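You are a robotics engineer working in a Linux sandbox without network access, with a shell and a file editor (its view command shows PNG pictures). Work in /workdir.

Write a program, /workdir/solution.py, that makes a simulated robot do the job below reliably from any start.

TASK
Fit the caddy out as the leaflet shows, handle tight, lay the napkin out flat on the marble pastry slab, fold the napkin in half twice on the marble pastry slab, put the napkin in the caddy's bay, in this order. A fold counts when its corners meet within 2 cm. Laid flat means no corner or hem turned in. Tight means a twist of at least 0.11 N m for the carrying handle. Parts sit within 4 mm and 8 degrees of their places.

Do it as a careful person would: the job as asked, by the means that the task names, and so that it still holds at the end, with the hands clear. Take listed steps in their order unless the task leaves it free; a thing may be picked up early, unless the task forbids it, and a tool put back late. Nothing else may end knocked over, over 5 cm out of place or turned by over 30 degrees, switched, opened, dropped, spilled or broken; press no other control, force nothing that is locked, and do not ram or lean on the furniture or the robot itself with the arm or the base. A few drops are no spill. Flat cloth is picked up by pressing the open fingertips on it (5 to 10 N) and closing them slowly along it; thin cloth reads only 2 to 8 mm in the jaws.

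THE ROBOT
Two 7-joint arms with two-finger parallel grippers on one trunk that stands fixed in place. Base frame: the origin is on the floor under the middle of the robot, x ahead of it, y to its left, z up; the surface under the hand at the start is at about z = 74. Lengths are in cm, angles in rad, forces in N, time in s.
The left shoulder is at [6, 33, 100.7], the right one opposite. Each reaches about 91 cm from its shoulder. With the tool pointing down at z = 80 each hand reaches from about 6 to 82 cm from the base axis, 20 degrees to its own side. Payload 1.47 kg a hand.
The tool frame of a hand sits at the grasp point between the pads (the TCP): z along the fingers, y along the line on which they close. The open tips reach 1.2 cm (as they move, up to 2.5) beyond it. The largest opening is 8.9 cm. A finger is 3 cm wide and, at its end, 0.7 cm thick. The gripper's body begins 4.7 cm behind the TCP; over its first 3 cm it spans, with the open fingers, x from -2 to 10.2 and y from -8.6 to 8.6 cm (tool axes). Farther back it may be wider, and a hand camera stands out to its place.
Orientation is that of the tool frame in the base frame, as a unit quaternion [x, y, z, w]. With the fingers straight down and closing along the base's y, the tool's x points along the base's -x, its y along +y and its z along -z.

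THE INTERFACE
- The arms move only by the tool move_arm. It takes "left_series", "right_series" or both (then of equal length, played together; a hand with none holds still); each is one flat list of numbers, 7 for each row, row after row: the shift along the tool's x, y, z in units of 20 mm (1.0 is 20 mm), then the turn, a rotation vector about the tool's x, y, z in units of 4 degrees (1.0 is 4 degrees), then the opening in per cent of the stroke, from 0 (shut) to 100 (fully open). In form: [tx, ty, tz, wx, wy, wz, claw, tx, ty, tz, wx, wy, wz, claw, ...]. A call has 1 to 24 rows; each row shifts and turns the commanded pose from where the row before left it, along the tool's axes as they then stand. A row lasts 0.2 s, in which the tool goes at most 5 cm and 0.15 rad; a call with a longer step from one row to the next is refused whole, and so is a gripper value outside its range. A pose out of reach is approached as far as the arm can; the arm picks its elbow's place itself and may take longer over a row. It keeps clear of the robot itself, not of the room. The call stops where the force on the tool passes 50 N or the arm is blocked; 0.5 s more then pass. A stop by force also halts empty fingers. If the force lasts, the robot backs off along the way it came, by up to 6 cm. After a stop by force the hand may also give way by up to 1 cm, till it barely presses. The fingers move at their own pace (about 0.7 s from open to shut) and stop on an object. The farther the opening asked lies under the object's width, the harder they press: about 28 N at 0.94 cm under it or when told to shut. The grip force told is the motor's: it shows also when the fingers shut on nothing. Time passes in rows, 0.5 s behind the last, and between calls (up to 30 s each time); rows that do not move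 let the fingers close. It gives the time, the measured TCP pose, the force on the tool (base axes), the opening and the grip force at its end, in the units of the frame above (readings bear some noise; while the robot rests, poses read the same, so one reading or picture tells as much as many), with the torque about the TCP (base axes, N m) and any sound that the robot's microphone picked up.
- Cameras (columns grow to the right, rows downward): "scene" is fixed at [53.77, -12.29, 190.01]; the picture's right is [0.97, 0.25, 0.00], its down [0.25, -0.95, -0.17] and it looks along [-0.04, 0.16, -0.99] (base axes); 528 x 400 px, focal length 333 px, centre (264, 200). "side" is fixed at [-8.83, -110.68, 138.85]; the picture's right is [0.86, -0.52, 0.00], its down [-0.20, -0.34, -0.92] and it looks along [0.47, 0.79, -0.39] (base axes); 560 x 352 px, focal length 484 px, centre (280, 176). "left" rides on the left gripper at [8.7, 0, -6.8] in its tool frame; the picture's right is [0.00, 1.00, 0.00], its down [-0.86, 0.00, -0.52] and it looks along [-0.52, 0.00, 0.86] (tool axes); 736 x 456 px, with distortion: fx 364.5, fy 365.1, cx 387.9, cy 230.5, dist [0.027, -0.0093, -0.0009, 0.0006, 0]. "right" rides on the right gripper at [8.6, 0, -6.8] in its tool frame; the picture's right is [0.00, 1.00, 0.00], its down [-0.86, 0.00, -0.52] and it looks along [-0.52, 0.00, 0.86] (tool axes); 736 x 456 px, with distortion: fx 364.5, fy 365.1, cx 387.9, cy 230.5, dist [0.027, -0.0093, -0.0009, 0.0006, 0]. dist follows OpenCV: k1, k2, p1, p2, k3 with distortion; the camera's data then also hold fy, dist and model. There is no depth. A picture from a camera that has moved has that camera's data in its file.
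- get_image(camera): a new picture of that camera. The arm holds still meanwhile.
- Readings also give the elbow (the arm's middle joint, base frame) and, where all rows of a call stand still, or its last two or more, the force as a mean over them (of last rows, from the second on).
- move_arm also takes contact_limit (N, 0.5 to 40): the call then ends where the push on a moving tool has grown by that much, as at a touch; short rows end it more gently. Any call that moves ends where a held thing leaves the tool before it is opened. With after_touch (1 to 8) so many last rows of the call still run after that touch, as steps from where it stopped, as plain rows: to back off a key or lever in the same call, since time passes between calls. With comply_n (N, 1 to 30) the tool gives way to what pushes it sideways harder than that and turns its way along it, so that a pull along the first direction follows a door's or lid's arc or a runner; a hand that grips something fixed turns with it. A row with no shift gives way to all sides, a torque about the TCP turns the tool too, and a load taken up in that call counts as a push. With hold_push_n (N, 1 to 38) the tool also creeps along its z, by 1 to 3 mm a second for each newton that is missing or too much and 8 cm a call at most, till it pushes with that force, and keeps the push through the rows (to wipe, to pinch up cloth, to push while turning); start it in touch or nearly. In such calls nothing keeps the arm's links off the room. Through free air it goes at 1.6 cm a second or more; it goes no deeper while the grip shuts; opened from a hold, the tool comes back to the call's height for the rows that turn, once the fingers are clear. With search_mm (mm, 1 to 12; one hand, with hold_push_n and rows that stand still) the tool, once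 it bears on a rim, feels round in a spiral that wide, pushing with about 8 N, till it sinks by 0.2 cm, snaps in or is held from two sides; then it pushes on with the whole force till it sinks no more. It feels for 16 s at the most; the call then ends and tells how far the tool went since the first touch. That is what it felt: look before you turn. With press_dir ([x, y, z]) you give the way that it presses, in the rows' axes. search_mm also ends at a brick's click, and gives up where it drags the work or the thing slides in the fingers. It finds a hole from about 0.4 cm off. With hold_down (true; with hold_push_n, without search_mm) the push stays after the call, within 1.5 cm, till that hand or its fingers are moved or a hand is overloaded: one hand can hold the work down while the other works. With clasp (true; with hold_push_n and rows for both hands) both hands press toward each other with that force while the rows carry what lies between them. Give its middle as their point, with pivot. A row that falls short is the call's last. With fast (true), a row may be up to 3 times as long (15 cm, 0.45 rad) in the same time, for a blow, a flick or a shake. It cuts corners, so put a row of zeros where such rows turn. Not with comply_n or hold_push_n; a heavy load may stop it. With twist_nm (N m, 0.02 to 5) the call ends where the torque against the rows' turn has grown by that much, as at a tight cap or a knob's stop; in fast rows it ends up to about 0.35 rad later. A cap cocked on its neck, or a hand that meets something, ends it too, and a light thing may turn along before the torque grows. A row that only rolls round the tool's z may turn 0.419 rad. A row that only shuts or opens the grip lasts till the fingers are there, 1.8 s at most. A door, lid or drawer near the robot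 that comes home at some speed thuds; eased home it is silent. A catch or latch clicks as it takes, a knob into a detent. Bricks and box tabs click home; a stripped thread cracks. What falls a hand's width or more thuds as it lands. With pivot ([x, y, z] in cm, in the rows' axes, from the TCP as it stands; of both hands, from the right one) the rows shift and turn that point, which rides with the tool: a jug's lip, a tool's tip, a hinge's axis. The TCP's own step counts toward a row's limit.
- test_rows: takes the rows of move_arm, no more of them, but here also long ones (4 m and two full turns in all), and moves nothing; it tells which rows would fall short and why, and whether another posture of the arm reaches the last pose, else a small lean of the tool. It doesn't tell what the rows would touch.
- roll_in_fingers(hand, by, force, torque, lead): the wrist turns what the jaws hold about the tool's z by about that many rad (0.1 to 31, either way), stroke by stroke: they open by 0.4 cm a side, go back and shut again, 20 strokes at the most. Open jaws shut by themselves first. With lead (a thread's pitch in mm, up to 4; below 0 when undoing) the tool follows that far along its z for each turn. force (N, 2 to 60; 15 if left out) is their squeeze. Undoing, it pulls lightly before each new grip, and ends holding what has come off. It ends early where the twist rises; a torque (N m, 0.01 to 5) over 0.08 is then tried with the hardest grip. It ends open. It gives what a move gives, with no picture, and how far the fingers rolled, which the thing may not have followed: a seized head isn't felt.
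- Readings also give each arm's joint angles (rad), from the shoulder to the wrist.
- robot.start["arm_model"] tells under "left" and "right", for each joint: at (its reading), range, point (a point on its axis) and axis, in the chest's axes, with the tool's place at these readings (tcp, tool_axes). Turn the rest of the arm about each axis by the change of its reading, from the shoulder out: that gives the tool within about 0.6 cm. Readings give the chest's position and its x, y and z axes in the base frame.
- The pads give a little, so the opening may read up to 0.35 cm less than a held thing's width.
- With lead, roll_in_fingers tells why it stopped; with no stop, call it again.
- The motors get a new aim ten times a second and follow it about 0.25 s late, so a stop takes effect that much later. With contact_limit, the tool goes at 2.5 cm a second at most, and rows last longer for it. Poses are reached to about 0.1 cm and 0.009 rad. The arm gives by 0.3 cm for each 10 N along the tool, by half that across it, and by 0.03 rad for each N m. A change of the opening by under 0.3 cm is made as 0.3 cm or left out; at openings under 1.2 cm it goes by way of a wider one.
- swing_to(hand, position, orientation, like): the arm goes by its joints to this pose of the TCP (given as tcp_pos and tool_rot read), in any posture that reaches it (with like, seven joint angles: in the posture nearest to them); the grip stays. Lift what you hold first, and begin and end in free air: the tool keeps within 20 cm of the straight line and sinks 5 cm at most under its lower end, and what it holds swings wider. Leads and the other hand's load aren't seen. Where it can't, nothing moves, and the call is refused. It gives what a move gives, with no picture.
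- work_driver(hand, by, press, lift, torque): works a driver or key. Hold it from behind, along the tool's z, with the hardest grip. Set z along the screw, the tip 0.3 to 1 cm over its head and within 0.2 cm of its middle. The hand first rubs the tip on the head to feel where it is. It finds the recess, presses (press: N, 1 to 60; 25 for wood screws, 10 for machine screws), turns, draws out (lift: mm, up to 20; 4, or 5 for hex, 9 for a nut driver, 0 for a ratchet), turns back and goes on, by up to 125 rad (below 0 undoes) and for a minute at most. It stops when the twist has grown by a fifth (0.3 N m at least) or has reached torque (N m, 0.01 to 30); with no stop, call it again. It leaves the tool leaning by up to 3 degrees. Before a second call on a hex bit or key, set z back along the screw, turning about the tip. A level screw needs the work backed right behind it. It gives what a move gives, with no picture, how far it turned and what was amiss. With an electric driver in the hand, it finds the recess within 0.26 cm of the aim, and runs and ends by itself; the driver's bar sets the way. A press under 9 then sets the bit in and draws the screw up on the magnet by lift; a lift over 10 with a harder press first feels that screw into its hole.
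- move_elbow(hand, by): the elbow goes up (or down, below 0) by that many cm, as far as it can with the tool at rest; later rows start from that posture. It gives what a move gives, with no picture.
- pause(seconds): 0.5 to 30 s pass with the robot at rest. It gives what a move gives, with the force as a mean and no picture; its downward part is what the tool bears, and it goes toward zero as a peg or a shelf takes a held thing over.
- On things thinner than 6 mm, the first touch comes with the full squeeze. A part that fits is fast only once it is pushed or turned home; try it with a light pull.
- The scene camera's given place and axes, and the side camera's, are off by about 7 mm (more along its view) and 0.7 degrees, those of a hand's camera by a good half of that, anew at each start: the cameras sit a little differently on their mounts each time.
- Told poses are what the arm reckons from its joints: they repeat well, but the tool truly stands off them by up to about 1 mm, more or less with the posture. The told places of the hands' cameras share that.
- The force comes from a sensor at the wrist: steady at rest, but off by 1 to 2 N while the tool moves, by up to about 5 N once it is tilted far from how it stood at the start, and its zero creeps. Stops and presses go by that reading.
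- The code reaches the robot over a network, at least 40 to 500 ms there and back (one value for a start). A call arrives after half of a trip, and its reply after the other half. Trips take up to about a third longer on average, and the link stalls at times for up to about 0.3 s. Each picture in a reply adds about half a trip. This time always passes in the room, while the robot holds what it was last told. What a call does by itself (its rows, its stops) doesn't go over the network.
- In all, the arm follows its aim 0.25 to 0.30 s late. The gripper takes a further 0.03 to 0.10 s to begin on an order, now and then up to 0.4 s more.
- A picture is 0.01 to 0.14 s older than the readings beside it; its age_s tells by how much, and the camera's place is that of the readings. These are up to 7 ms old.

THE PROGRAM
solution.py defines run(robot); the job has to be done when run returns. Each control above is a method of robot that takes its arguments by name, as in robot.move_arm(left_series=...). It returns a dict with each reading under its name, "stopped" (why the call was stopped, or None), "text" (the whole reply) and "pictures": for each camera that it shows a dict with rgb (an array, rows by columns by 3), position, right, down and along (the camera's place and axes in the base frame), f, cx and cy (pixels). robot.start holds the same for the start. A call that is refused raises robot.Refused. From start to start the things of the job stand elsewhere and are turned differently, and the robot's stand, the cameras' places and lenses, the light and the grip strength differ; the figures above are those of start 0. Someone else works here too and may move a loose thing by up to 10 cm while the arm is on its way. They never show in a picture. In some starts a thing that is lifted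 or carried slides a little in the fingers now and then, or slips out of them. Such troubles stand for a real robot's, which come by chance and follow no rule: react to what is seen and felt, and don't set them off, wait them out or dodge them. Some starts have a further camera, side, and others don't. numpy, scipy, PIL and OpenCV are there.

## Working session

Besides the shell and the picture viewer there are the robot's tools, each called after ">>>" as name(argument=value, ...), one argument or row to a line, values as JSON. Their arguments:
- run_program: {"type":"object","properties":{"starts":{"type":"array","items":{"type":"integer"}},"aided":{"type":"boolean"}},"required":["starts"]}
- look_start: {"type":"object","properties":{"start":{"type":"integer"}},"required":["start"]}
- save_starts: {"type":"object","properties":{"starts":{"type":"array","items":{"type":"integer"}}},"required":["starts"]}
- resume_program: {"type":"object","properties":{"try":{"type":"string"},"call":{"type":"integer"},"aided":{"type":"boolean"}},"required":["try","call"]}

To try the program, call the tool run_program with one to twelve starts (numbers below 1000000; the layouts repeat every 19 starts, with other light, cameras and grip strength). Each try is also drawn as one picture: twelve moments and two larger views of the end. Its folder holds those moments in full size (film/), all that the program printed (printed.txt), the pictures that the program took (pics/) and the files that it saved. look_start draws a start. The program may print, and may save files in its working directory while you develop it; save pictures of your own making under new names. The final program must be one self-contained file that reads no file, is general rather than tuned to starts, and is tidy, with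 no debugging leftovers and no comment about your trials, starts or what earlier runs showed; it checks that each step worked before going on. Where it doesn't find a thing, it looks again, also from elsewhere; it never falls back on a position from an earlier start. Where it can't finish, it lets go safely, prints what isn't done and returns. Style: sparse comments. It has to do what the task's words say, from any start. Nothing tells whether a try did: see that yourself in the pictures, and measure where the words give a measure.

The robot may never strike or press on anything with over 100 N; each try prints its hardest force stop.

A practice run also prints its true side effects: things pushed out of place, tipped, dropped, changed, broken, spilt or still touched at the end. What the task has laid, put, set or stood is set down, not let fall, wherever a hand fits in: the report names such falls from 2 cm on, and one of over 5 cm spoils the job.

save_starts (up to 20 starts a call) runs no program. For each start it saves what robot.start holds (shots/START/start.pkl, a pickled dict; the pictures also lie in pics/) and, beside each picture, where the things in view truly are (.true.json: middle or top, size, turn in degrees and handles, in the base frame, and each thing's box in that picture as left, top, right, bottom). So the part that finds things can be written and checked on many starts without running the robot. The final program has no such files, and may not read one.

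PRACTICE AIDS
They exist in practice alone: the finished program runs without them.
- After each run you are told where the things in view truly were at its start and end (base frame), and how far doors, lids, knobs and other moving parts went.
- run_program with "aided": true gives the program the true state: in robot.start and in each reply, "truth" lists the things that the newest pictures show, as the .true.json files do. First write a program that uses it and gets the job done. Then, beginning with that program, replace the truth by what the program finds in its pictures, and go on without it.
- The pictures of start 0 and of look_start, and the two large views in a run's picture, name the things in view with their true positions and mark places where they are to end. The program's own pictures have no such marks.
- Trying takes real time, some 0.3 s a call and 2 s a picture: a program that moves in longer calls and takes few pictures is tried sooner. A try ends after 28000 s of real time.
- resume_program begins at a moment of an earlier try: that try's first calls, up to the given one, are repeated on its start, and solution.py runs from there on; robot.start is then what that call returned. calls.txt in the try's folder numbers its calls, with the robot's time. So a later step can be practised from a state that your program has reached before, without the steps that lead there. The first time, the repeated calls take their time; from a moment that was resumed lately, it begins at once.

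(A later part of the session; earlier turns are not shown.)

>>> run_program(
  starts=[0,1,2,4,6,7,9,10,14,15,16,18],
  aided=true,
)

```text
start 0: the program ran to its end; ended at 267 s after 134 calls; force stops 0; side effects: none; picture: runs/008_start0/film.png
truly, at the start (base frame, cm): table caddy middle [49.7, 17.4, 75.9], turned -173.0 degrees; salt shaker middle [47.1, 45.4, 78.3], turned 26.0 degrees; pepper shaker middle [29.7, 27.0, 78.3], turned -6.0 degrees; toothpick holder middle [54.3, 36.6, 78.1], turned -55.0 degrees; mustard pot middle [40.3, 42.1, 77.1], turned 21.0 degrees; mustard pot lid middle [48.0, 36.5, 76.3], turned -90.0 degrees; carrying handle middle [54.0, 42.7, 81.1], turned -90.0 degrees; napkin middle [59.7, -26.4, 75.8], its own corners [[60.0, -35.2, 74.1], [51.9, -27.5, 74.2], [65.6, -15.0, 74.1], [74.9, -27.7, 74.1]], 31% lying open; marble pastry slab top [49.5, -19.5, 74.0], turned 90.0 degrees; caddy's bay top [49.3, 20.3, 75.6], turned -173.0 degrees; small maple board middle [43.5, 25.5, 74.5], turned -90.0 degrees; handle block middle [54.0, 42.7, 75.8], turned -90.0 degrees
truly, at the end (base frame, cm): table caddy middle [49.6, 17.5, 75.9], turned -173.0 degrees; salt shaker middle [60.8, 7.4, 78.9], turned 19.0 degrees; pepper shaker middle [56.1, 6.9, 78.9], turned 99.0 degrees; toothpick holder middle [46.9, 5.7, 78.7], turned 133.0 degrees; mustard pot middle [41.6, 5.3, 77.7], turned -31.0 degrees; mustard pot lid middle [41.7, 5.3, 80.5], turned -134.0 degrees; carrying handle middle [51.3, 6.3, 81.3], turned -132.0 degrees; napkin middle [59.7, -26.4, 75.8], its own corners [[60.0, -35.2, 74.1], [51.9, -27.5, 74.2], [65.6, -15.0, 74.1], [74.9, -27.7, 74.1]], 31% lying open; marble pastry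 slab top [49.5, -19.5, 74.0], turned 90.0 degrees; caddy's bay top [49.3, 20.4, 75.6], turned -173.0 degrees; small maple board middle [43.5, 25.5, 74.5], turned -90.0 degrees; handle block middle [53.9, 42.7, 75.8], turned -90.0 degrees; caddy leaflet middle [80.1, 14.1, 87.3], turned -89.0 degrees

start 1: the program ran to its end; ended at 281 s after 135 calls; force stops 0; side effects: none; picture: runs/008_start1/film.png
truly, at the start (base frame, cm): table caddy middle [45.3, 9.7, 75.9], turned 100.0 degrees; salt shaker middle [32.1, 31.8, 78.3], turned -94.0 degrees; pepper shaker middle [45.2, 40.8, 78.3], turned -84.0 degrees; toothpick holder middle [46.7, 32.3, 78.1], turned -175.0 degrees; mustard pot middle [39.0, 41.3, 77.1], turned 57.0 degrees; mustard pot lid middle [52.0, 31.1, 76.3], turned -105.0 degrees; carrying handle middle [54.0, 37.1, 81.1], turned -94.0 degrees; napkin middle [63.1, -35.7, 76.1], its own corners [[63.4, -43.3, 74.1], [55.5, -37.3, 74.1], [71.4, -27.0, 74.1], [77.2, -37.8, 74.1]], 26% lying open; marble pastry slab top [49.5, -24.5, 74.0], turned 90.0 degrees; caddy's bay top [48.1, 10.2, 75.6], turned 100.0 degrees; small maple board middle [42.4, 20.6, 74.5], turned -94.0 degrees; handle block middle [54.0, 37.1, 75.8], turned -94.0 degrees; caddy leaflet middle [78.8, 20.1, 87.3], turned -83.0 degrees
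truly, at the end (base frame, cm): table caddy middle [44.7, 10.1, 75.9], turned 98.0 degrees; salt shaker middle [34.8, -1.3, 78.9], turned -161.0 degrees; pepper shaker middle [34.3, 3.4, 78.9], turned 178.0 degrees; toothpick holder middle [32.9, 12.4, 78.7], turned -40.0 degrees; mustard pot middle [32.2, 17.8, 77.7], turned 12.0 degrees; mustard pot lid middle [32.2, 17.8, 80.5], turned -135.0 degrees; carrying handle middle [33.6, 8.1, 81.3], turned -133.0 degrees; napkin middle [63.1, -35.7, 76.1], its own corners [[63.4, -43.3, 74.1], [55.5, -37.3, 74.1], [71.4, -27.0, 74.1], [77.2, -37.8, 74.1]], 26% lying open; marble pastry slab top [49.5, -24.5, 74.0], turned 90.0 degrees; caddy's bay top [47.6, 10.5, 75.6], turned 98.0 degrees; small maple board middle [42.4, 20.6, 74.5], turned -94.0 degrees; handle block middle [53.9, 37.1, 75.8], turned -94.0 degrees; caddy leaflet middle [78.8, 20.1, 87.3], turned -83.0 degrees

start 2: the program ran to its end; ended at 299 s after 136 calls; force stops 0; side effects: none; picture: runs/008_start2/film.png
truly, at the start (base frame, cm): table caddy middle [38.6, 17.5, 75.9], turned -87.0 degrees; salt shaker middle [24.8, 35.7, 78.3], turned 18.0 degrees; pepper shaker middle [26.4, 41.9, 78.3], turned -87.0 degrees; toothpick holder middle [34.2, 35.3, 78.1], turned -87.0 degrees; mustard pot middle [36.2, 44.1, 77.1], turned 36.0 degrees; mustard pot lid middle [49.3, 35.9, 76.3], turned -53.0 degrees; carrying handle middle [47.9, 42.6, 81.1], turned -87.0 degrees; napkin middle [60.8, -27.5, 75.7], its own corners [[59.4, -35.6, 74.1], [52.7, -26.3, 74.2], [69.6, -19.2, 74.1], [72.1, -32.3, 74.1]], 26% lying open; marble pastry slab top [44.5, -19.5, 74.0], turned 90.0 degrees; caddy's bay top [35.7,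 17.3, 75.6], turned -87.0 degrees; small maple board middle [38.2, 25.0, 74.5], turned -87.0 degrees; handle block middle [47.9, 42.6, 75.8], turned -87.0 degrees; caddy leaflet middle [73.3, 16.3, 87.3], turned -105.0 degrees
truly, at the end (base frame, cm): table caddy middle [38.7, 17.7, 75.9], turned -87.0 degrees; salt shaker middle [49.4, 28.3, 78.9], turned 4.0 degrees; pepper shaker middle [49.6, 23.6, 78.9], turned -64.0 degrees; toothpick holder middle [50.3, 14.5, 78.7], turned 102.0 degrees; mustard pot middle [50.5, 9.1, 77.7], turned -20.0 degrees; mustard pot lid middle [50.5, 8.9, 80.9], turned -83.0 degrees; carrying handle middle [50.0, 18.8, 81.3], turned -111.0 degrees; napkin middle [60.8, -27.5, 75.7], its own corners [[59.4, -35.6, 74.1], [52.7, -26.3, 74.2], [69.6, -19.2, 74.1], [72.1, -32.3, 74.1]], 26% lying open; marble pastry slab top [44.5, -19.5, 74.0], turned 90.0 degrees; caddy's bay top [35.8, 17.6, 75.6], turned -87.0 degrees; small maple board middle [38.2, 25.0, 74.5], turned -87.0 degrees; handle block middle [47.8, 42.6, 75.8], turned -87.0 degrees; caddy leaflet middle [73.3, 16.3, 87.3], turned -105.0 degrees

start 4: the program ran to its end; ended at 418 s after 223 calls; force stops 0; side effects: none; picture: runs/008_start4/film.png
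truly, at the start (base frame, cm): table caddy middle [51.3, 6.5, 75.9], turned 1.0 degrees; salt shaker middle [36.4, 23.4, 78.3], turned 92.0 degrees; pepper shaker middle [34.2, 33.6, 78.3], turned 35.0 degrees; toothpick holder middle [48.7, 25.4, 78.1], turned 178.0 degrees; mustard pot middle [46.4, 34.9, 77.1], turned -83.0 degrees; mustard pot lid middle [59.8, 28.1, 76.3], turned 64.0 degrees; carrying handle middle [58.9, 36.2, 81.1], turned -83.0 degrees; napkin middle [68.9, -39.2, 75.9], its own corners [[66.8, -46.8, 74.1], [61.5, -36.4, 74.1], [77.5, -31.9, 74.1], [82.6, -45.1, 74.1]], 27% lying open; marble pastry slab top [54.5, -29.5, 74.0], turned 90.0 degrees; caddy's bay top [51.4, 3.6, 75.6], turned 1.0 degrees; small maple board middle [50.6, 17.8, 74.5], turned -83.0 degrees
truly, at the end (base frame, cm): table caddy middle [50.8, 6.4, 75.9], turned 1.0 degrees; salt shaker middle [40.5, 17.4, 78.9], turned 75.0 degrees; pepper shaker middle [45.3, 17.5, 78.9], turned -115.0 degrees; toothpick holder middle [54.5, 17.8, 78.7], turned 102.0 degrees; mustard pot middle [59.9, 18.0, 77.7], turned -96.0 degrees; mustard pot lid middle [60.0, 17.9, 80.5], turned 57.0 degrees; carrying handle middle [50.1, 17.7, 81.3], turned -102.0 degrees; napkin middle [68.9, -39.2, 75.9], its own corners [[66.8, -46.8, 74.1], [61.5, -36.4, 74.1], [77.5, -31.9, 74.1], [82.6, -45.1, 74.1]], 27% lying open; marble pastry slab top [54.5, -29.5, 74.0], turned 90.0 degrees; caddy's bay top [50.9, 3.5, 75.6], turned 1.0 degrees; small maple board middle [50.6, 17.8, 74.5], turned -83.0 degrees; handle block middle [58.8, 36.2, 75.8], turned -83.0 degrees; caddy leaflet middle [80.9, 13.2, 87.3], turned -88.0 degrees

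start 6: the program ran to its end; ended at 257 s after 106 calls; force stops 0; side effects: none; picture: runs/008_start6/film.png
truly, at the start (base frame, cm): table caddy middle [39.5, 20.5, 75.9], turned -86.0 degrees; salt shaker middle [25.7, 38.1, 78.3], turned 51.0 degrees; pepper shaker middle [26.6, 52.4, 75.7], turned -176.0 degrees; toothpick holder middle [34.7, 38.2, 78.1], turned -86.0 degrees; mustard pot middle [38.2, 46.3, 77.1], turned -132.0 degrees; mustard pot lid middle [49.2, 38.1, 76.3], turned 11.0 degrees; carrying handle middle [48.2, 45.9, 81.1], turned -86.0 degrees; napkin middle [59.1, -28.3, 75.9], its own corners [[54.6, -34.2, 74.1], [52.8, -23.2, 74.2], [69.7, -22.3, 74.1], [70.1, -37.4, 74.1]], 26% lying open; marble pastry slab top [44.5, -19.5, 74.0], turned 90.0 degrees; caddy's bay top [36.6, 20.3, 75.6], turned -86.0 degrees; small maple board middle [39.0, 28.0, 74.5], turned -86.0 degrees; handle block middle [48.2, 45.9, 75.8], turned -86.0 degrees; caddy leaflet middle [70.1, 19.2, 87.3], turned -93.0 degrees
truly, at the end (base frame, cm): table caddy middle [39.6, 20.5, 75.9], turned -86.0 degrees; salt shaker middle [50.0, 31.2, 78.9], turned 36.0 degrees; pepper shaker middle [26.6, 52.4, 75.7], turned -176.0 degrees; toothpick holder middle [34.7, 38.2, 78.1], turned -86.0 degrees; mustard pot middle [38.2, 46.3, 77.1], turned -132.0 degrees; mustard pot lid middle [49.2, 38.1, 76.3], turned 11.0 degrees; carrying handle middle [50.8, 21.7, 81.3], turned -108.0 degrees; napkin middle [59.1, -28.3, 75.9], its own corners [[54.6, -34.2, 74.1], [52.8, -23.2, 74.2], [69.7, -22.3, 74.1], [70.1, -37.4, 74.1]], 26% lying open; marble pastry slab top [44.5, -19.5, 74.0], turned 90.0 degrees; caddy's bay top [36.7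, 20.3, 75.6], turned -86.0 degrees; handle block middle [48.1, 45.8, 75.8], turned -86.0 degrees; small maple board middle [39.0, 28.0, 74.5], turned -86.0 degrees

start 7: the program ran to its end; ended at 344 s after 135 calls; force stops 0; side effects: none; picture: runs/008_start7/film.png
truly, at the start (base frame, cm): table caddy middle [47.2, 14.4, 75.9], turned -84.0 degrees; salt shaker middle [34.3, 31.0, 78.3], turned -84.0 degrees; pepper shaker middle [30.7, 39.8, 78.3], turned -6.0 degrees; toothpick holder middle [41.7, 31.9, 78.1], turned -84.0 degrees; mustard pot middle [39.7, 43.3, 76.8], turned -59.0 degrees; mustard pot lid middle [47.3, 32.2, 76.3], turned 81.0 degrees; carrying handle middle [54.9, 40.1, 81.1], turned -84.0 degrees; napkin middle [62.0, -26.4, 75.8], its own corners [[63.5, -34.1, 74.1], [54.9, -27.7, 74.2], [68.2, -15.8, 74.1], [76.1, -28.1, 74.1]], 28% lying open; marble pastry slab top [49.5, -24.5, 74.0], turned 90.0 degrees; caddy's bay top [44.4, 14.1, 75.6], turned -84.0 degrees; small maple board middle [46.4, 21.8, 74.5], turned -84.0 degrees; handle block middle [54.9, 40.1, 75.8], turned -84.0 degrees; caddy leaflet middle [78.4, 22.2, 87.3], turned -91.0 degrees
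truly, at the end (base frame, cm): table caddy middle [46.5, 14.5, 75.9], turned -85.0 degrees; salt shaker middle [56.9, 25.4, 78.9], turned -93.0 degrees; pepper shaker middle [57.3, 20.7, 78.9], turned 178.0 degrees; toothpick holder middle [58.2, 11.6, 78.7], turned -178.0 degrees; mustard pot middle [58.7, 6.1, 77.7], turned -124.0 degrees; mustard pot lid middle [59.7, 6.5, 81.1], turned 59.0 degrees; carrying handle middle [57.8, 15.9, 81.3], turned -104.0 degrees; napkin middle [62.0, -26.4, 75.8], its own corners [[63.5, -34.1, 74.1], [54.9, -27.7, 74.2], [68.2, -15.8, 74.1], [76.1, -28.1, 74.1]], 28% lying open; marble pastry slab top [49.5, -24.5, 74.0], turned 90.0 degrees; caddy's bay top [43.7, 14.2, 75.6], turned -85.0 degrees; small maple board middle [46.4, 21.9, 74.5], turned -83.0 degrees; handle block middle [54.8, 40.1, 75.8], turned -83.0 degrees; caddy leaflet middle [78.4, 22.2, 87.3], turned -91.0 degrees

start 9: the program ran to its end; ended at 277 s after 133 calls; force stops 0; side effects: none; picture: runs/008_start9/film.png
truly, at the start (base frame, cm): table caddy middle [35.1, 9.3, 75.9], turned 0.0 degrees; salt shaker middle [25.7, 36.2, 78.3], turned -76.0 degrees; pepper shaker middle [42.1, 40.8, 78.3], turned 6.0 degrees; toothpick holder middle [34.5, 30.5, 78.1], turned 94.0 degrees; mustard pot middle [35.6, 40.7, 77.1], turned -106.0 degrees; mustard pot lid middle [45.7, 31.7, 76.3], turned 170.0 degrees; carrying handle middle [47.3, 38.5, 81.1], turned -92.0 degrees; napkin middle [63.8, -27.5, 76.0], its own corners [[59.7, -34.3, 74.1], [55.5, -25.1, 74.1], [72.1, -19.6, 74.1], [77.9, -32.3, 74.1]], 27% lying open; marble pastry slab top [44.5, -24.5, 74.0], turned 90.0 degrees; caddy's bay top [35.2, 6.4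, 75.6], turned 0.0 degrees; small maple board middle [36.3, 21.6, 74.5], turned -92.0 degrees; caddy leaflet middle [69.4, 9.3, 87.3], turned -88.0 degrees; handle block middle [47.3, 38.5, 75.8], turned -92.0 degrees
truly, at the end (base frame, cm): table caddy middle [35.1, 9.4, 75.9], turned 1.0 degrees; salt shaker middle [25.1, 20.7, 78.9], turned -158.0 degrees; pepper shaker middle [29.8, 20.7, 78.9], turned -120.0 degrees; toothpick holder middle [39.0, 20.8, 78.7], turned -138.0 degrees; mustard pot middle [44.3, 20.9, 77.7], turned -136.0 degrees; mustard pot lid middle [44.4, 20.8, 80.5], turned 155.0 degrees; carrying handle middle [34.6, 20.7, 81.3], turned -114.0 degrees; napkin middle [63.8, -27.5, 76.0], its own corners [[59.7, -34.3, 74.1], [55.5, -25.1, 74.1], [72.1, -19.6, 74.1], [77.9, -32.3, 74.1]], 27% lying open; marble pastry slab top [44.5, -24.5, 74.0], turned 90.0 degrees; caddy's bay top [35.1, 6.5, 75.6], turned 1.0 degrees; small maple board middle [36.3, 21.6, 74.5], turned -92.0 degrees; handle block middle [47.1, 38.5, 75.8], turned -92.0 degrees; caddy leaflet middle [69.4, 9.3, 87.3], turned -88.0 degrees

start 10: the program ran to its end; ended at 288 s after 135 calls; force stops 0; side effects: none; picture: runs/008_start10/film.png
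truly, at the start (base frame, cm): table caddy middle [44.9, 5.1, 75.9], turned 20.0 degrees; salt shaker middle [31.3, 25.6, 78.3], turned -162.0 degrees; pepper shaker middle [57.3, 27.7, 78.3], turned -134.0 degrees; toothpick holder middle [41.1, 28.5, 78.1], turned -86.0 degrees; mustard pot middle [32.0, 35.7, 77.1], turned 109.0 degrees; mustard pot lid middle [49.0, 29.6, 76.3], turned -86.0 degrees; carrying handle middle [54.6, 36.3, 81.1], turned -86.0 degrees; napkin middle [57.7, -35.4, 76.2], its own corners [[54.6, -42.1, 74.1], [51.0, -31.8, 74.1], [68.0, -31.4, 74.1], [69.6, -43.5, 74.1]], 27% lying open; marble pastry slab top [49.5, -29.5, 74.0], turned 90.0 degrees; caddy's bay top [45.9, 2.3, 75.6], turned 20.0 degrees; small maple board middle [45.4, 18.3, 74.5], turned -86.0 degrees; handle block middle [54.6, 36.3, 75.8], turned -86.0 degrees
truly, at the end (base frame, cm): table caddy middle [44.8, 5.1, 75.9], turned 21.0 degrees; salt shaker middle [31.5, 12.2, 78.9], turned -176.0 degrees; pepper shaker middle [35.9, 13.8, 78.9], turned 82.0 degrees; toothpick holder middle [44.5, 17.1, 78.7], turned 34.0 degrees; mustard pot middle [49.5, 19.0, 77.7], turned 85.0 degrees; mustard pot lid middle [49.5, 19.1, 80.5], turned -101.0 degrees; carrying handle middle [40.4, 15.5, 81.3], turned -109.0 degrees; napkin middle [57.7, -35.4, 76.2], its own corners [[54.6, -42.1, 74.1], [51.0, -31.8, 74.1], [68.0, -31.4, 74.1], [69.6, -43.5, 74.1]], 27% lying open; marble pastry slab top [49.5, -29.5, 74.0], turned 90.0 degrees; caddy's bay top [45.8, 2.4, 75.6], turned 21.0 degrees; small maple board middle [45.4, 18.3, 74.5], turned -86.0 degrees; handle block middle [54.5, 36.3, 75.8], turned -86.0 degrees; caddy leaflet middle [80.2, 7.3, 87.3],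 turned -104.0 degrees

start 14: the program ran to its end; ended at 389 s after 198 calls; force stops 0; side effects: none; picture: runs/008_start14/film.png
truly, at the start (base frame, cm): table caddy middle [38.6, 19.2, 75.9], turned 13.0 degrees; salt shaker middle [38.2, 49.7, 78.3], turned 101.0 degrees; pepper shaker middle [24.3, 47.6, 78.3], turned 57.0 degrees; toothpick holder middle [50.0, 40.3, 78.1], turned 29.0 degrees; mustard pot middle [31.2, 48.4, 77.1], turned -142.0 degrees; mustard pot lid middle [43.0, 41.5, 76.3], turned -90.0 degrees; carrying handle middle [49.0, 47.7, 81.1], turned -90.0 degrees; napkin middle [55.6, -21.2, 76.0], its own corners [[53.0, -27.9, 74.1], [48.3, -19.3, 74.1], [66.1, -17.5, 74.1], [64.4, -31.9, 74.1]], 28% lying open; marble pastry slab top [44.5, -14.5, 74.0], turned 90.0 degrees; caddy's bay top [39.3, 16.4, 75.6], turned 13.0 degrees; small maple board middle [38.5, 30.5, 74.5], turned -90.0 degrees; caddy leaflet middle [67.1, 25.3, 87.3], turned -92.0 degrees; handle block middle [49.0, 47.7, 75.8], turned -90.0 degrees
truly, at the end (base frame, cm): table caddy middle [37.7, 19.3, 75.9], turned 15.0 degrees; salt shaker middle [25.2, 27.8, 78.9], turned 64.0 degrees; pepper shaker middle [29.9, 28.9, 78.9], turned -52.0 degrees; toothpick holder middle [38.7, 31.2, 78.7], turned 156.0 degrees; mustard pot middle [43.9, 32.7, 77.7], turned -168.0 degrees; mustard pot lid middle [43.8, 32.7, 80.5], turned -105.0 degrees; carrying handle middle [34.5, 30.1, 81.3], turned -106.0 degrees; napkin middle [55.6, -21.2, 76.0], its own corners [[53.0, -27.9, 74.1], [48.3, -19.3, 74.1], [66.1, -17.5, 74.1], [64.4, -31.9, 74.1]], 28% lying open; marble pastry slab top [44.5, -14.5, 74.0], turned 90.0 degrees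; caddy's bay top [38.5, 16.5, 75.6], turned 15.0 degrees; small maple board middle [38.5, 30.5, 74.5], turned -90.0 degrees; caddy leaflet middle [67.1, 25.3, 87.3], turned -92.0 degrees; handle block middle [49.0, 47.7, 75.8], turned -90.0 degrees

start 15: the program ran to its end; ended at 365 s after 139 calls; force stops 0; side effects: none; picture: runs/008_start15/film.png
truly, at the start (base frame, cm): table caddy middle [53.6, 9.5, 75.9], turned 94.0 degrees; salt shaker middle [47.3, 39.7, 78.3], turned -95.0 degrees; pepper shaker middle [66.3, 31.5, 78.3], turned 93.0 degrees; toothpick holder middle [53.0, 27.4, 78.1], turned 171.0 degrees; mustard pot middle [54.8, 40.1, 77.1], turned -76.0 degrees; mustard pot lid middle [58.0, 32.4, 76.3], turned -89.0 degrees; carrying handle middle [63.8, 38.7, 81.1], turned -89.0 degrees; napkin middle [72.0, -31.6, 76.1], its own corners [[70.2, -39.1, 74.1], [64.5, -30.5, 74.2], [80.4, -25.0, 74.1], [83.6, -37.1, 74.1]], 27% lying open; marble pastry slab top [59.5, -24.5, 74.0], turned 90.0 degrees; caddy's bay top [56.4, 9.6, 75.6], turned 94.0 degrees; small maple board middle [53.8, 21.3, 74.5], turned -89.0 degrees; handle block middle [63.8, 38.7, 75.8], turned -89.0 degrees; caddy leaflet middle [83.3, 23.7, 87.3], turned -96.0 degrees
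truly, at the end (base frame, cm): table caddy middle [52.4, 9.9, 75.9], turned 95.0 degrees; salt shaker middle [18.3, -3.2, 6.3], turned -118.0 degrees; pepper shaker middle [13.3, 14.0, 6.3], turned -67.0 degrees; toothpick holder middle [42.5, 12.9, 79.9], turned -78.0 degrees; mustard pot middle [40.6, 18.2, 78.3], turned -95.0 degrees; mustard pot lid middle [39.5, 18.1, 80.9], turned -110.0 degrees; carrying handle middle [41.2, 8.5, 81.3], turned -130.0 degrees; napkin middle [72.0, -31.6, 76.1], its own corners [[70.2, -39.1, 74.1], [64.5, -30.5, 74.2], [80.4, -25.0, 74.1], [83.6, -37.1, 74.1]], 27% lying open; marble pastry slab top [59.5, -24.5, 74.0], turned 90.0 degrees; caddy's bay top [55.3, 10.1, 75.6], turned 95.0 degrees; small maple board middle [53.8, 21.3, 74.5], turned -89.0 degrees; handle block middle [63.7, 38.7, 75.8], turned -89.0 degrees; caddy leaflet middle [83.3, 23.7, 87.3], turned -96.0 degrees

start 16: the program ran to its end; ended at 309 s after 135 calls; force stops 0; side effects: none; picture: runs/008_start16/film.png
truly, at the start (base frame, cm): table caddy middle [40.4, 9.4, 75.9], turned -81.0 degrees; salt shaker middle [40.2, 35.6, 78.3], turned -103.0 degrees; pepper shaker middle [24.0, 28.4, 78.3], turned -59.0 degrees; toothpick holder middle [34.1, 26.6, 78.1], turned -81.0 degrees; mustard pot middle [32.1, 35.7, 77.1], turned 132.0 degrees; mustard pot lid middle [40.1, 28.1, 76.3], turned 27.0 degrees; carrying handle middle [46.9, 35.5, 81.1], turned -81.0 degrees; napkin middle [60.4, -38.0, 75.9], its own corners [[58.6, -47.1, 74.1], [52.5, -35.7, 74.1], [67.3, -26.0, 74.1], [75.4, -39.7, 74.1]], 29% lying open; marble pastry slab top [44.5, -29.5, 74.0], turned 90.0 degrees; caddy's bay top [37.5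, 9.0, 75.6], turned -81.0 degrees; small maple board middle [39.2, 16.8, 74.5], turned -81.0 degrees; handle block middle [46.9, 35.5, 75.8], turned -81.0 degrees; caddy leaflet middle [72.5, 6.1, 87.3], turned -94.0 degrees
truly, at the end (base frame, cm): table caddy middle [40.1, 9.8, 75.9], turned -82.0 degrees; salt shaker middle [49.9, 21.4, 78.9], turned -118.0 degrees; pepper shaker middle [50.6, 16.7, 78.9], turned 67.0 degrees; toothpick holder middle [51.9, 7.5, 78.7], turned 164.0 degrees; mustard pot middle [52.8, 2.2, 77.7], turned 87.0 degrees; mustard pot lid middle [52.9, 2.3, 80.5], turned 3.0 degrees; carrying handle middle [51.3, 11.8, 81.3], turned -107.0 degrees; napkin middle [60.4, -38.0, 75.9], its own corners [[58.6, -47.1, 74.1], [52.5, -35.7, 74.1], [67.3, -26.0, 74.1], [75.4, -39.7, 74.1]], 29% lying open; marble pastry slab top [44.5, -29.5, 74.0], turned 90.0 degrees; caddy's bay top [37.3, 9.3, 75.6], turned -82.0 degrees; small maple board middle [39.2, 16.8, 74.5], turned -81.0 degrees; handle block middle [46.8, 35.5, 75.8], turned -81.0 degrees; caddy leaflet middle [72.5, 6.1, 87.3], turned -94.0 degrees

start 18: the program ran to its end; ended at 322 s after 168 calls; force stops 0; side effects: cruet pot broken; picture: runs/008_start18/film.png
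truly, at the start (base frame, cm): table caddy middle [48.5, 18.0, 75.9], turned -90.0 degrees; salt shaker middle [41.3, 44.9, 78.3], turned 54.0 degrees; pepper shaker middle [34.3, 43.6, 78.3], turned -177.0 degrees; toothpick holder middle [45.9, 34.3, 78.1], turned -95.0 degrees; mustard pot middle [64.5, 35.9, 76.8], turned 47.0 degrees; mustard pot lid middle [53.0, 36.5, 76.3], turned -90.0 degrees; carrying handle middle [59.0, 42.7, 81.1], turned -90.0 degrees; napkin middle [64.2, -25.9, 75.9], its own corners [[65.8, -33.7, 74.1], [56.8, -27.8, 74.1], [69.7, -15.8, 74.1], [78.8, -27.0, 74.1]], 29% lying open; marble pastry slab top [54.5, -19.5, 74.0], turned 90.0 degrees; caddy's bay top [45.6, 18.0, 75.6], turned -90.0 degrees; small maple board middle [48.5, 25.5, 74.5], turned -90.0 degrees; handle block middle [59.0, 42.7, 75.8], turned -90.0 degrees
truly, at the end (base frame, cm): table caddy middle [48.5, 18.0, 75.9], turned -90.0 degrees; salt shaker middle [59.9, 27.9, 78.9], turned 9.0 degrees; pepper shaker middle [59.9, 23.1, 78.9], turned -101.0 degrees; toothpick holder middle [59.8, 13.9, 78.7], turned -118.0 degrees; mustard pot middle [-790.8, 1099.2, -5998.2], turned 89.0 degrees; mustard pot lid middle [53.0, 36.5, 76.3], turned -90.0 degrees; carrying handle middle [59.8, 18.3, 81.3], turned -106.0 degrees; napkin middle [64.2, -25.9, 75.9], its own corners [[65.8, -33.7, 74.1], [56.8, -27.8, 74.1], [69.7, -15.8, 74.1], [78.8, -27.0, 74.1]], 29% lying open; marble pastry slab top [54.5, -19.5, 74.0], turned 90.0 degrees; caddy's bay top [45.6, 18.0, 75.6], turned -90.0 degrees; handle block middle [58.9, 42.6, 75.8], turned -90.0 degrees; small maple board middle [48.5, 25.5, 74.5], turned -90.0 degrees
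```

```bash
cd /workdir; cut -c1-420 runs/008_start0/log.txt
```

```text
[43/62] survey [49.63, -19.51] 0.0 74.09 leaf [[80.39, 13.41], 0.52] 0.5299999713897705 {'left': [-0.28, 0.04, 0.17, -0.0, 0.0, -0.0], 'right': [-0.08, -0.23, 0.63, -0.0, 0.0, 0.0]} {'left': [221.27999877929688, 211.52999877929688, 193.5500030517578], 'right': [211.60000610351562, 198.9600067138672, 177.44000244140625], 'scene': [199.72000122070312, 179.91000366210938, 156.25999450683594]}
[43/62] lead 1.25 {'centre': [80.1, 14.1, 87.3], 'yaw': -89.0, 'tilt': 0, 'foot_top_z': [74.0, 100.5]} {'top': [49.5, -19.5, 74.0], 'yaw': 90.0}
[43/62] caddy [0.77, [0.39, 0.23, 0.97, 0.31]] [[49.71, 17.45], 186.66, 76.69] {'centre': [49.7, 17.4, 75.9], 'yaw': -173.0, 'tilt': 0, 'foot_top_z': [75.0, 76.8]}
[56/83] found 12 handle [54.05, 42.72, 75.86] [-0.0, 0.0, 1.0] [0.99, 0.68] ERR [[0.05, 0.02, 0.06], 0]
[56/83] found 12 salt shaker [47.18, 45.44, 74.93] [0.0, 0.0, 1.0] [0.75, 0.85] ERR [[0.08, 0.04, -0.07], 0]
[56/83] found 12 pepper shaker [29.74, 27.11, 74.9] [0.0, 0.0, 1.0] [0.87, 0.87] ERR [[0.04, 0.11, -0.1], 0]
[56/84]  other [54.37, 36.6, 75.02] [0.0, 0.01, 1.0] [0.63, 0.66]
[56/84] found 12 toothpick holder [54.37, 36.65, 75.02] [-0.0, 0.0, 1.0] [0.65, 0.66] ERR [[0.07, 0.05, 0.02], 0]
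[56/84] found 12 mustard pot [40.39, 42.18, 75.1] [0.0, -0.0, 1.0] [0.66, 0.84] ERR [[0.09, 0.08, 0.1], 0]
[56/84] found 12 lid [48.08, 36.54, 75.13] [-0.0, 0.0, 1.0] [0.84, 0.77] ERR [[0.08, 0.04, 0.18], 0]
[56/84]  grasp 3.4 [54.04, 42.72, 86.34] [[-0.0, -0.0, 0.0], 0.0] 4.4
[61/92] close 13 handle [-0.01, 0.04, 0.06] [-0.0, 0.0, 1.0] [0.95, 0.83] ERR [[0.04, 0.07, 0.12], 0]
[65/97]  shut 2.6 False [0.06, 0.38, 0.09] [0.03, -0.02, 0.04]
[65/97]  setting 7.26 [51.59, 6.25, 86.42] [[-0.0, 0.0, 0.0], -0.79]
[69/107] held 14 handle [-0.08, 0.08, 0.3] [-0.0, -0.01, -1.0] [0.91, 0.58] 2.6 ERR [[-0.01, 0.04, -0.16], 0]
[69/107]  caddy [-0.14, -0.01] -0.16 76.62 0.92
[73/113]  lowered 0.33 [0.1, 0.1, -0.2] [-0.03, 0.01, 0.33]
[143/218]   ! stopped: the twist at the wrist rose to the torque asked for
[143/218] roll [51.29, 6.33, 86.86] 3.84 the twist at the wrist rose to the torque asked for ['time_s: 142.9', 'fingers rolled: 17.977', 'strokes: 8', 'stopped: the twist at the wrist rose to the torque asked for']
[146/224] seated 15 handle [-0.27, 0.07, -0.04] [0.01, -0.01, 1.0] [0.8, 0.27] ERR [[-0.1, 0.01, -0.22], 0] GOAL [[0.11, -0.02, -0.18], 0]
[146/224]  grasp 2.51 [47.18, 45.44, 80.37] [[-0.0, 0.0, 0.0], -2.04] 5.2
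[151/231] close 16 salt shaker [-0.28, -0.13, 0.07] [0.0, -0.0, 1.0] [0.87, 0.7] ERR [[-0.2, -0.09, -0.0], 0]
[156/237]  shut 3.4 False [0.26, 0.4, -0.47] [-0.01, -0.05, -0.02]
[156/237]  setting 1.85 [60.85, 7.31, 80.84] [[-0.0, -0.0, 0.0], -2.17]
[160/248] held 17 salt shaker [0.03, 0.01, -0.01] [0.01, 0.0, -1.0] [0.89, 0.37] 3.4 ERR [[-0.15, -0.15, -0.03], 0]
[160/248]  caddy [-0.16, 0.04] -0.23 76.68 0.98
[164/254]  lowered 0.12 [-0.2, 0.3, -0.5] [-0.05, 0.01, 0.12]
[168/261] seated 18 salt shaker [0.06, 0.3, 0.18] [-0.03, -0.06, 1.0] [0.8, 0.72] ERR [[-0.15, 0.03, 0.06], 0] GOAL [[-0.13, -0.06, -0.12], 0]
[168/261]  grasp 2.45 [29.74, 27.11, 80.35] [[-0.0, 0.0, 0.0], -2.04] 5.2
[173/267] close 19 pepper shaker [-0.21, -0.13, 0.06] [0.0, -0.0, 1.0] [0.82, 0.72] ERR [[-0.17, -0.02, -0.04], 0]
[178/274]  shut 3.4 False [0.03, -0.01, -0.27] [0.03, 0.0, -0.05]
[178/274]  setting 1.5 [55.93, 6.85, 80.87] [[0.0, -0.0, 0.0], -0.21]
[184/286] held 20 pepper shaker [-0.11, -0.06, -0.0] [-0.0, -0.01, -1.0] [0.81, 0.24] 3.4 ERR [[-0.03, 0.05, -0.07], 0]
[184/286]  caddy [0.11, 0.12] -0.05 76.53 0.76
[188/293]  lowered 0.26 [0.5, 0.0, -0.5] [0.0, 0.02, 0.26]
[192/301] seated 21 pepper shaker [0.01, 0.04, 0.32] [0.02, -0.01, 1.0] [0.74, 0.33] ERR [[0.02, 0.06, 0.04], 0] GOAL [[-0.06, 0.04, -0.27], 0]
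[192/301]  grasp 1.81 [54.37, 36.65, 80.19] [[-0.0, -0.0, 0.0], 0.29] 4.6
[196/307] close 22 toothpick holder [-0.11, -0.01, -0.23] [-0.0, 0.0, 1.0] [0.68, 0.62] ERR [[-0.04, 0.04, -0.21], 0]
[201/315]  shut 2.81 False [-0.18, 0.27, -0.56] [0.06, -0.02, 0.01]
[201/315]  setting 1.32 [46.87, 5.96, 80.51] [[-0.0, -0.0, 0.0], -2.72]
[209/330] held 23 toothpick holder [-0.09, 0.06, 0.18] [0.03, -0.07, -1.0] [0.8, 0.23] 2.81 ERR [[-0.05, -0.13, -0.33], 0]
[209/330]  caddy [-0.02, -0.15] -0.12 76.58 0.82
[213/338]  lowered -0.07 [0.1, 0.7, 0.6] [-0.03, -0.06, -0.07]
[217/344] seated 24 toothpick holder [0.11, 0.07, 0.13] [-0.07, -0.04, 1.0] [0.79, 0.32] ERR [[-0.12, 0.05, -0.1], 0] GOAL [[-0.02, 0.1, -0.22], 0]
[217/344]  grasp 2.58 [40.39, 42.18, 79.35] [[0.0, 0.0, -0.0], -1.82] 6.2
[222/351] close 25 mustard pot [-0.24, -0.27, 0.23] [-0.0, -0.0, 1.0] [0.47, 0.84] ERR [[-0.14, -0.19, 0.33], 0]
[227/357]  shut 4.36 False [0.0, 0.27, -0.12] [-0.04, 0.0, -0.02]
[227/357]  setting 0.75 [41.39, 5.25, 79.61] [[-0.0, -0.0, 0.0], -2.73]
[231/365] held 26 mustard pot [0.04, 0.05, 0.07] [0.04, 0.0, -1.0] [0.77, 0.43] 4.36 ERR [[-0.36, -0.07, 0.33], 0]
[231/365]  caddy [0.08, -0.0] 0.03 76.62 0.98
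[234/370]  lowered 1.7 [-0.5, 0.2, -0.2] [0.02, -0.01, 1.7]
[237/379]   ! stopped in row 3 (left hand): it sank and bears again, or is held from two sides; the commanded pose is now the measured one
[237/379]  searched 0.54 [-2.06, 0.53, 2.84] [-0.13, -0.02, 0.54] 5.934]
the left tool went since the first touch: [-0.1, -0.03, -1.15]
chest position: [-0.0, 0.0, 100.7]
chest axes: [[1.0, 0.0, 0.0001], [0.0, 1.0, 0.0], [-0.0001, 0.0, 1.0]]
stopped in row 3 (left hand): it sank and bears again, or is held from two sides; the commanded pose is now the measured one
[241/385] seated 27 mustard pot [0.06, 0.15, 0.55] [-0.07, -0.03, 1.0] [0.7, 0.38] ERR [[-0.19, 0.0, 0.36], 0] GOAL [[-0.1, -0.09, -0.18], 0]
[241/386]  grasp 1.7 [48.08, 36.54, 78.92] [[-0.0, -0.0, 0.0], -1.99] 2.85
[245/392] close 28 lid [-0.19, -0.09, -0.1] [-0.0, 0.0, 1.0] [0.85, 0.79] ERR [[-0.11, -0.05, 0.08], 0]
[249/399]  shut 1.4 False [0.12, 0.11, -0.21] [-0.05, 0.06, 0.0]
[249/399]  setting 0.65 [41.51, 5.29, 82.81] [[0.01, -0.0, 0.0], -2.79]
[253/409] held 29 lid [0.12, 0.09, 0.04] [-0.03, 0.02, -1.0] [0.89, 0.5] 1.4 ERR [[-0.14, -0.07, -0.03], 0]
[253/409]  caddy [-0.05, 0.04] 0.32 76.69 0.99
[253/409]  pot [-0.03, 0.09, -3.6] [0.44, 0.39] ERR [[-0.11, -0.0, -0.12], 0]
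[257/416]  lowered 0.11 [-0.4, 0.3, -0.8] [-0.01, -0.05, 0.11]
[261/423] seated 30 lid [0.11, -0.01, -0.05] [0.02, 0.04, 1.0] [0.85, 0.92] ERR [[-0.07, 0.04, -0.12], 0] GOAL [[-0.21, -0.0, -0.06], 0]
```

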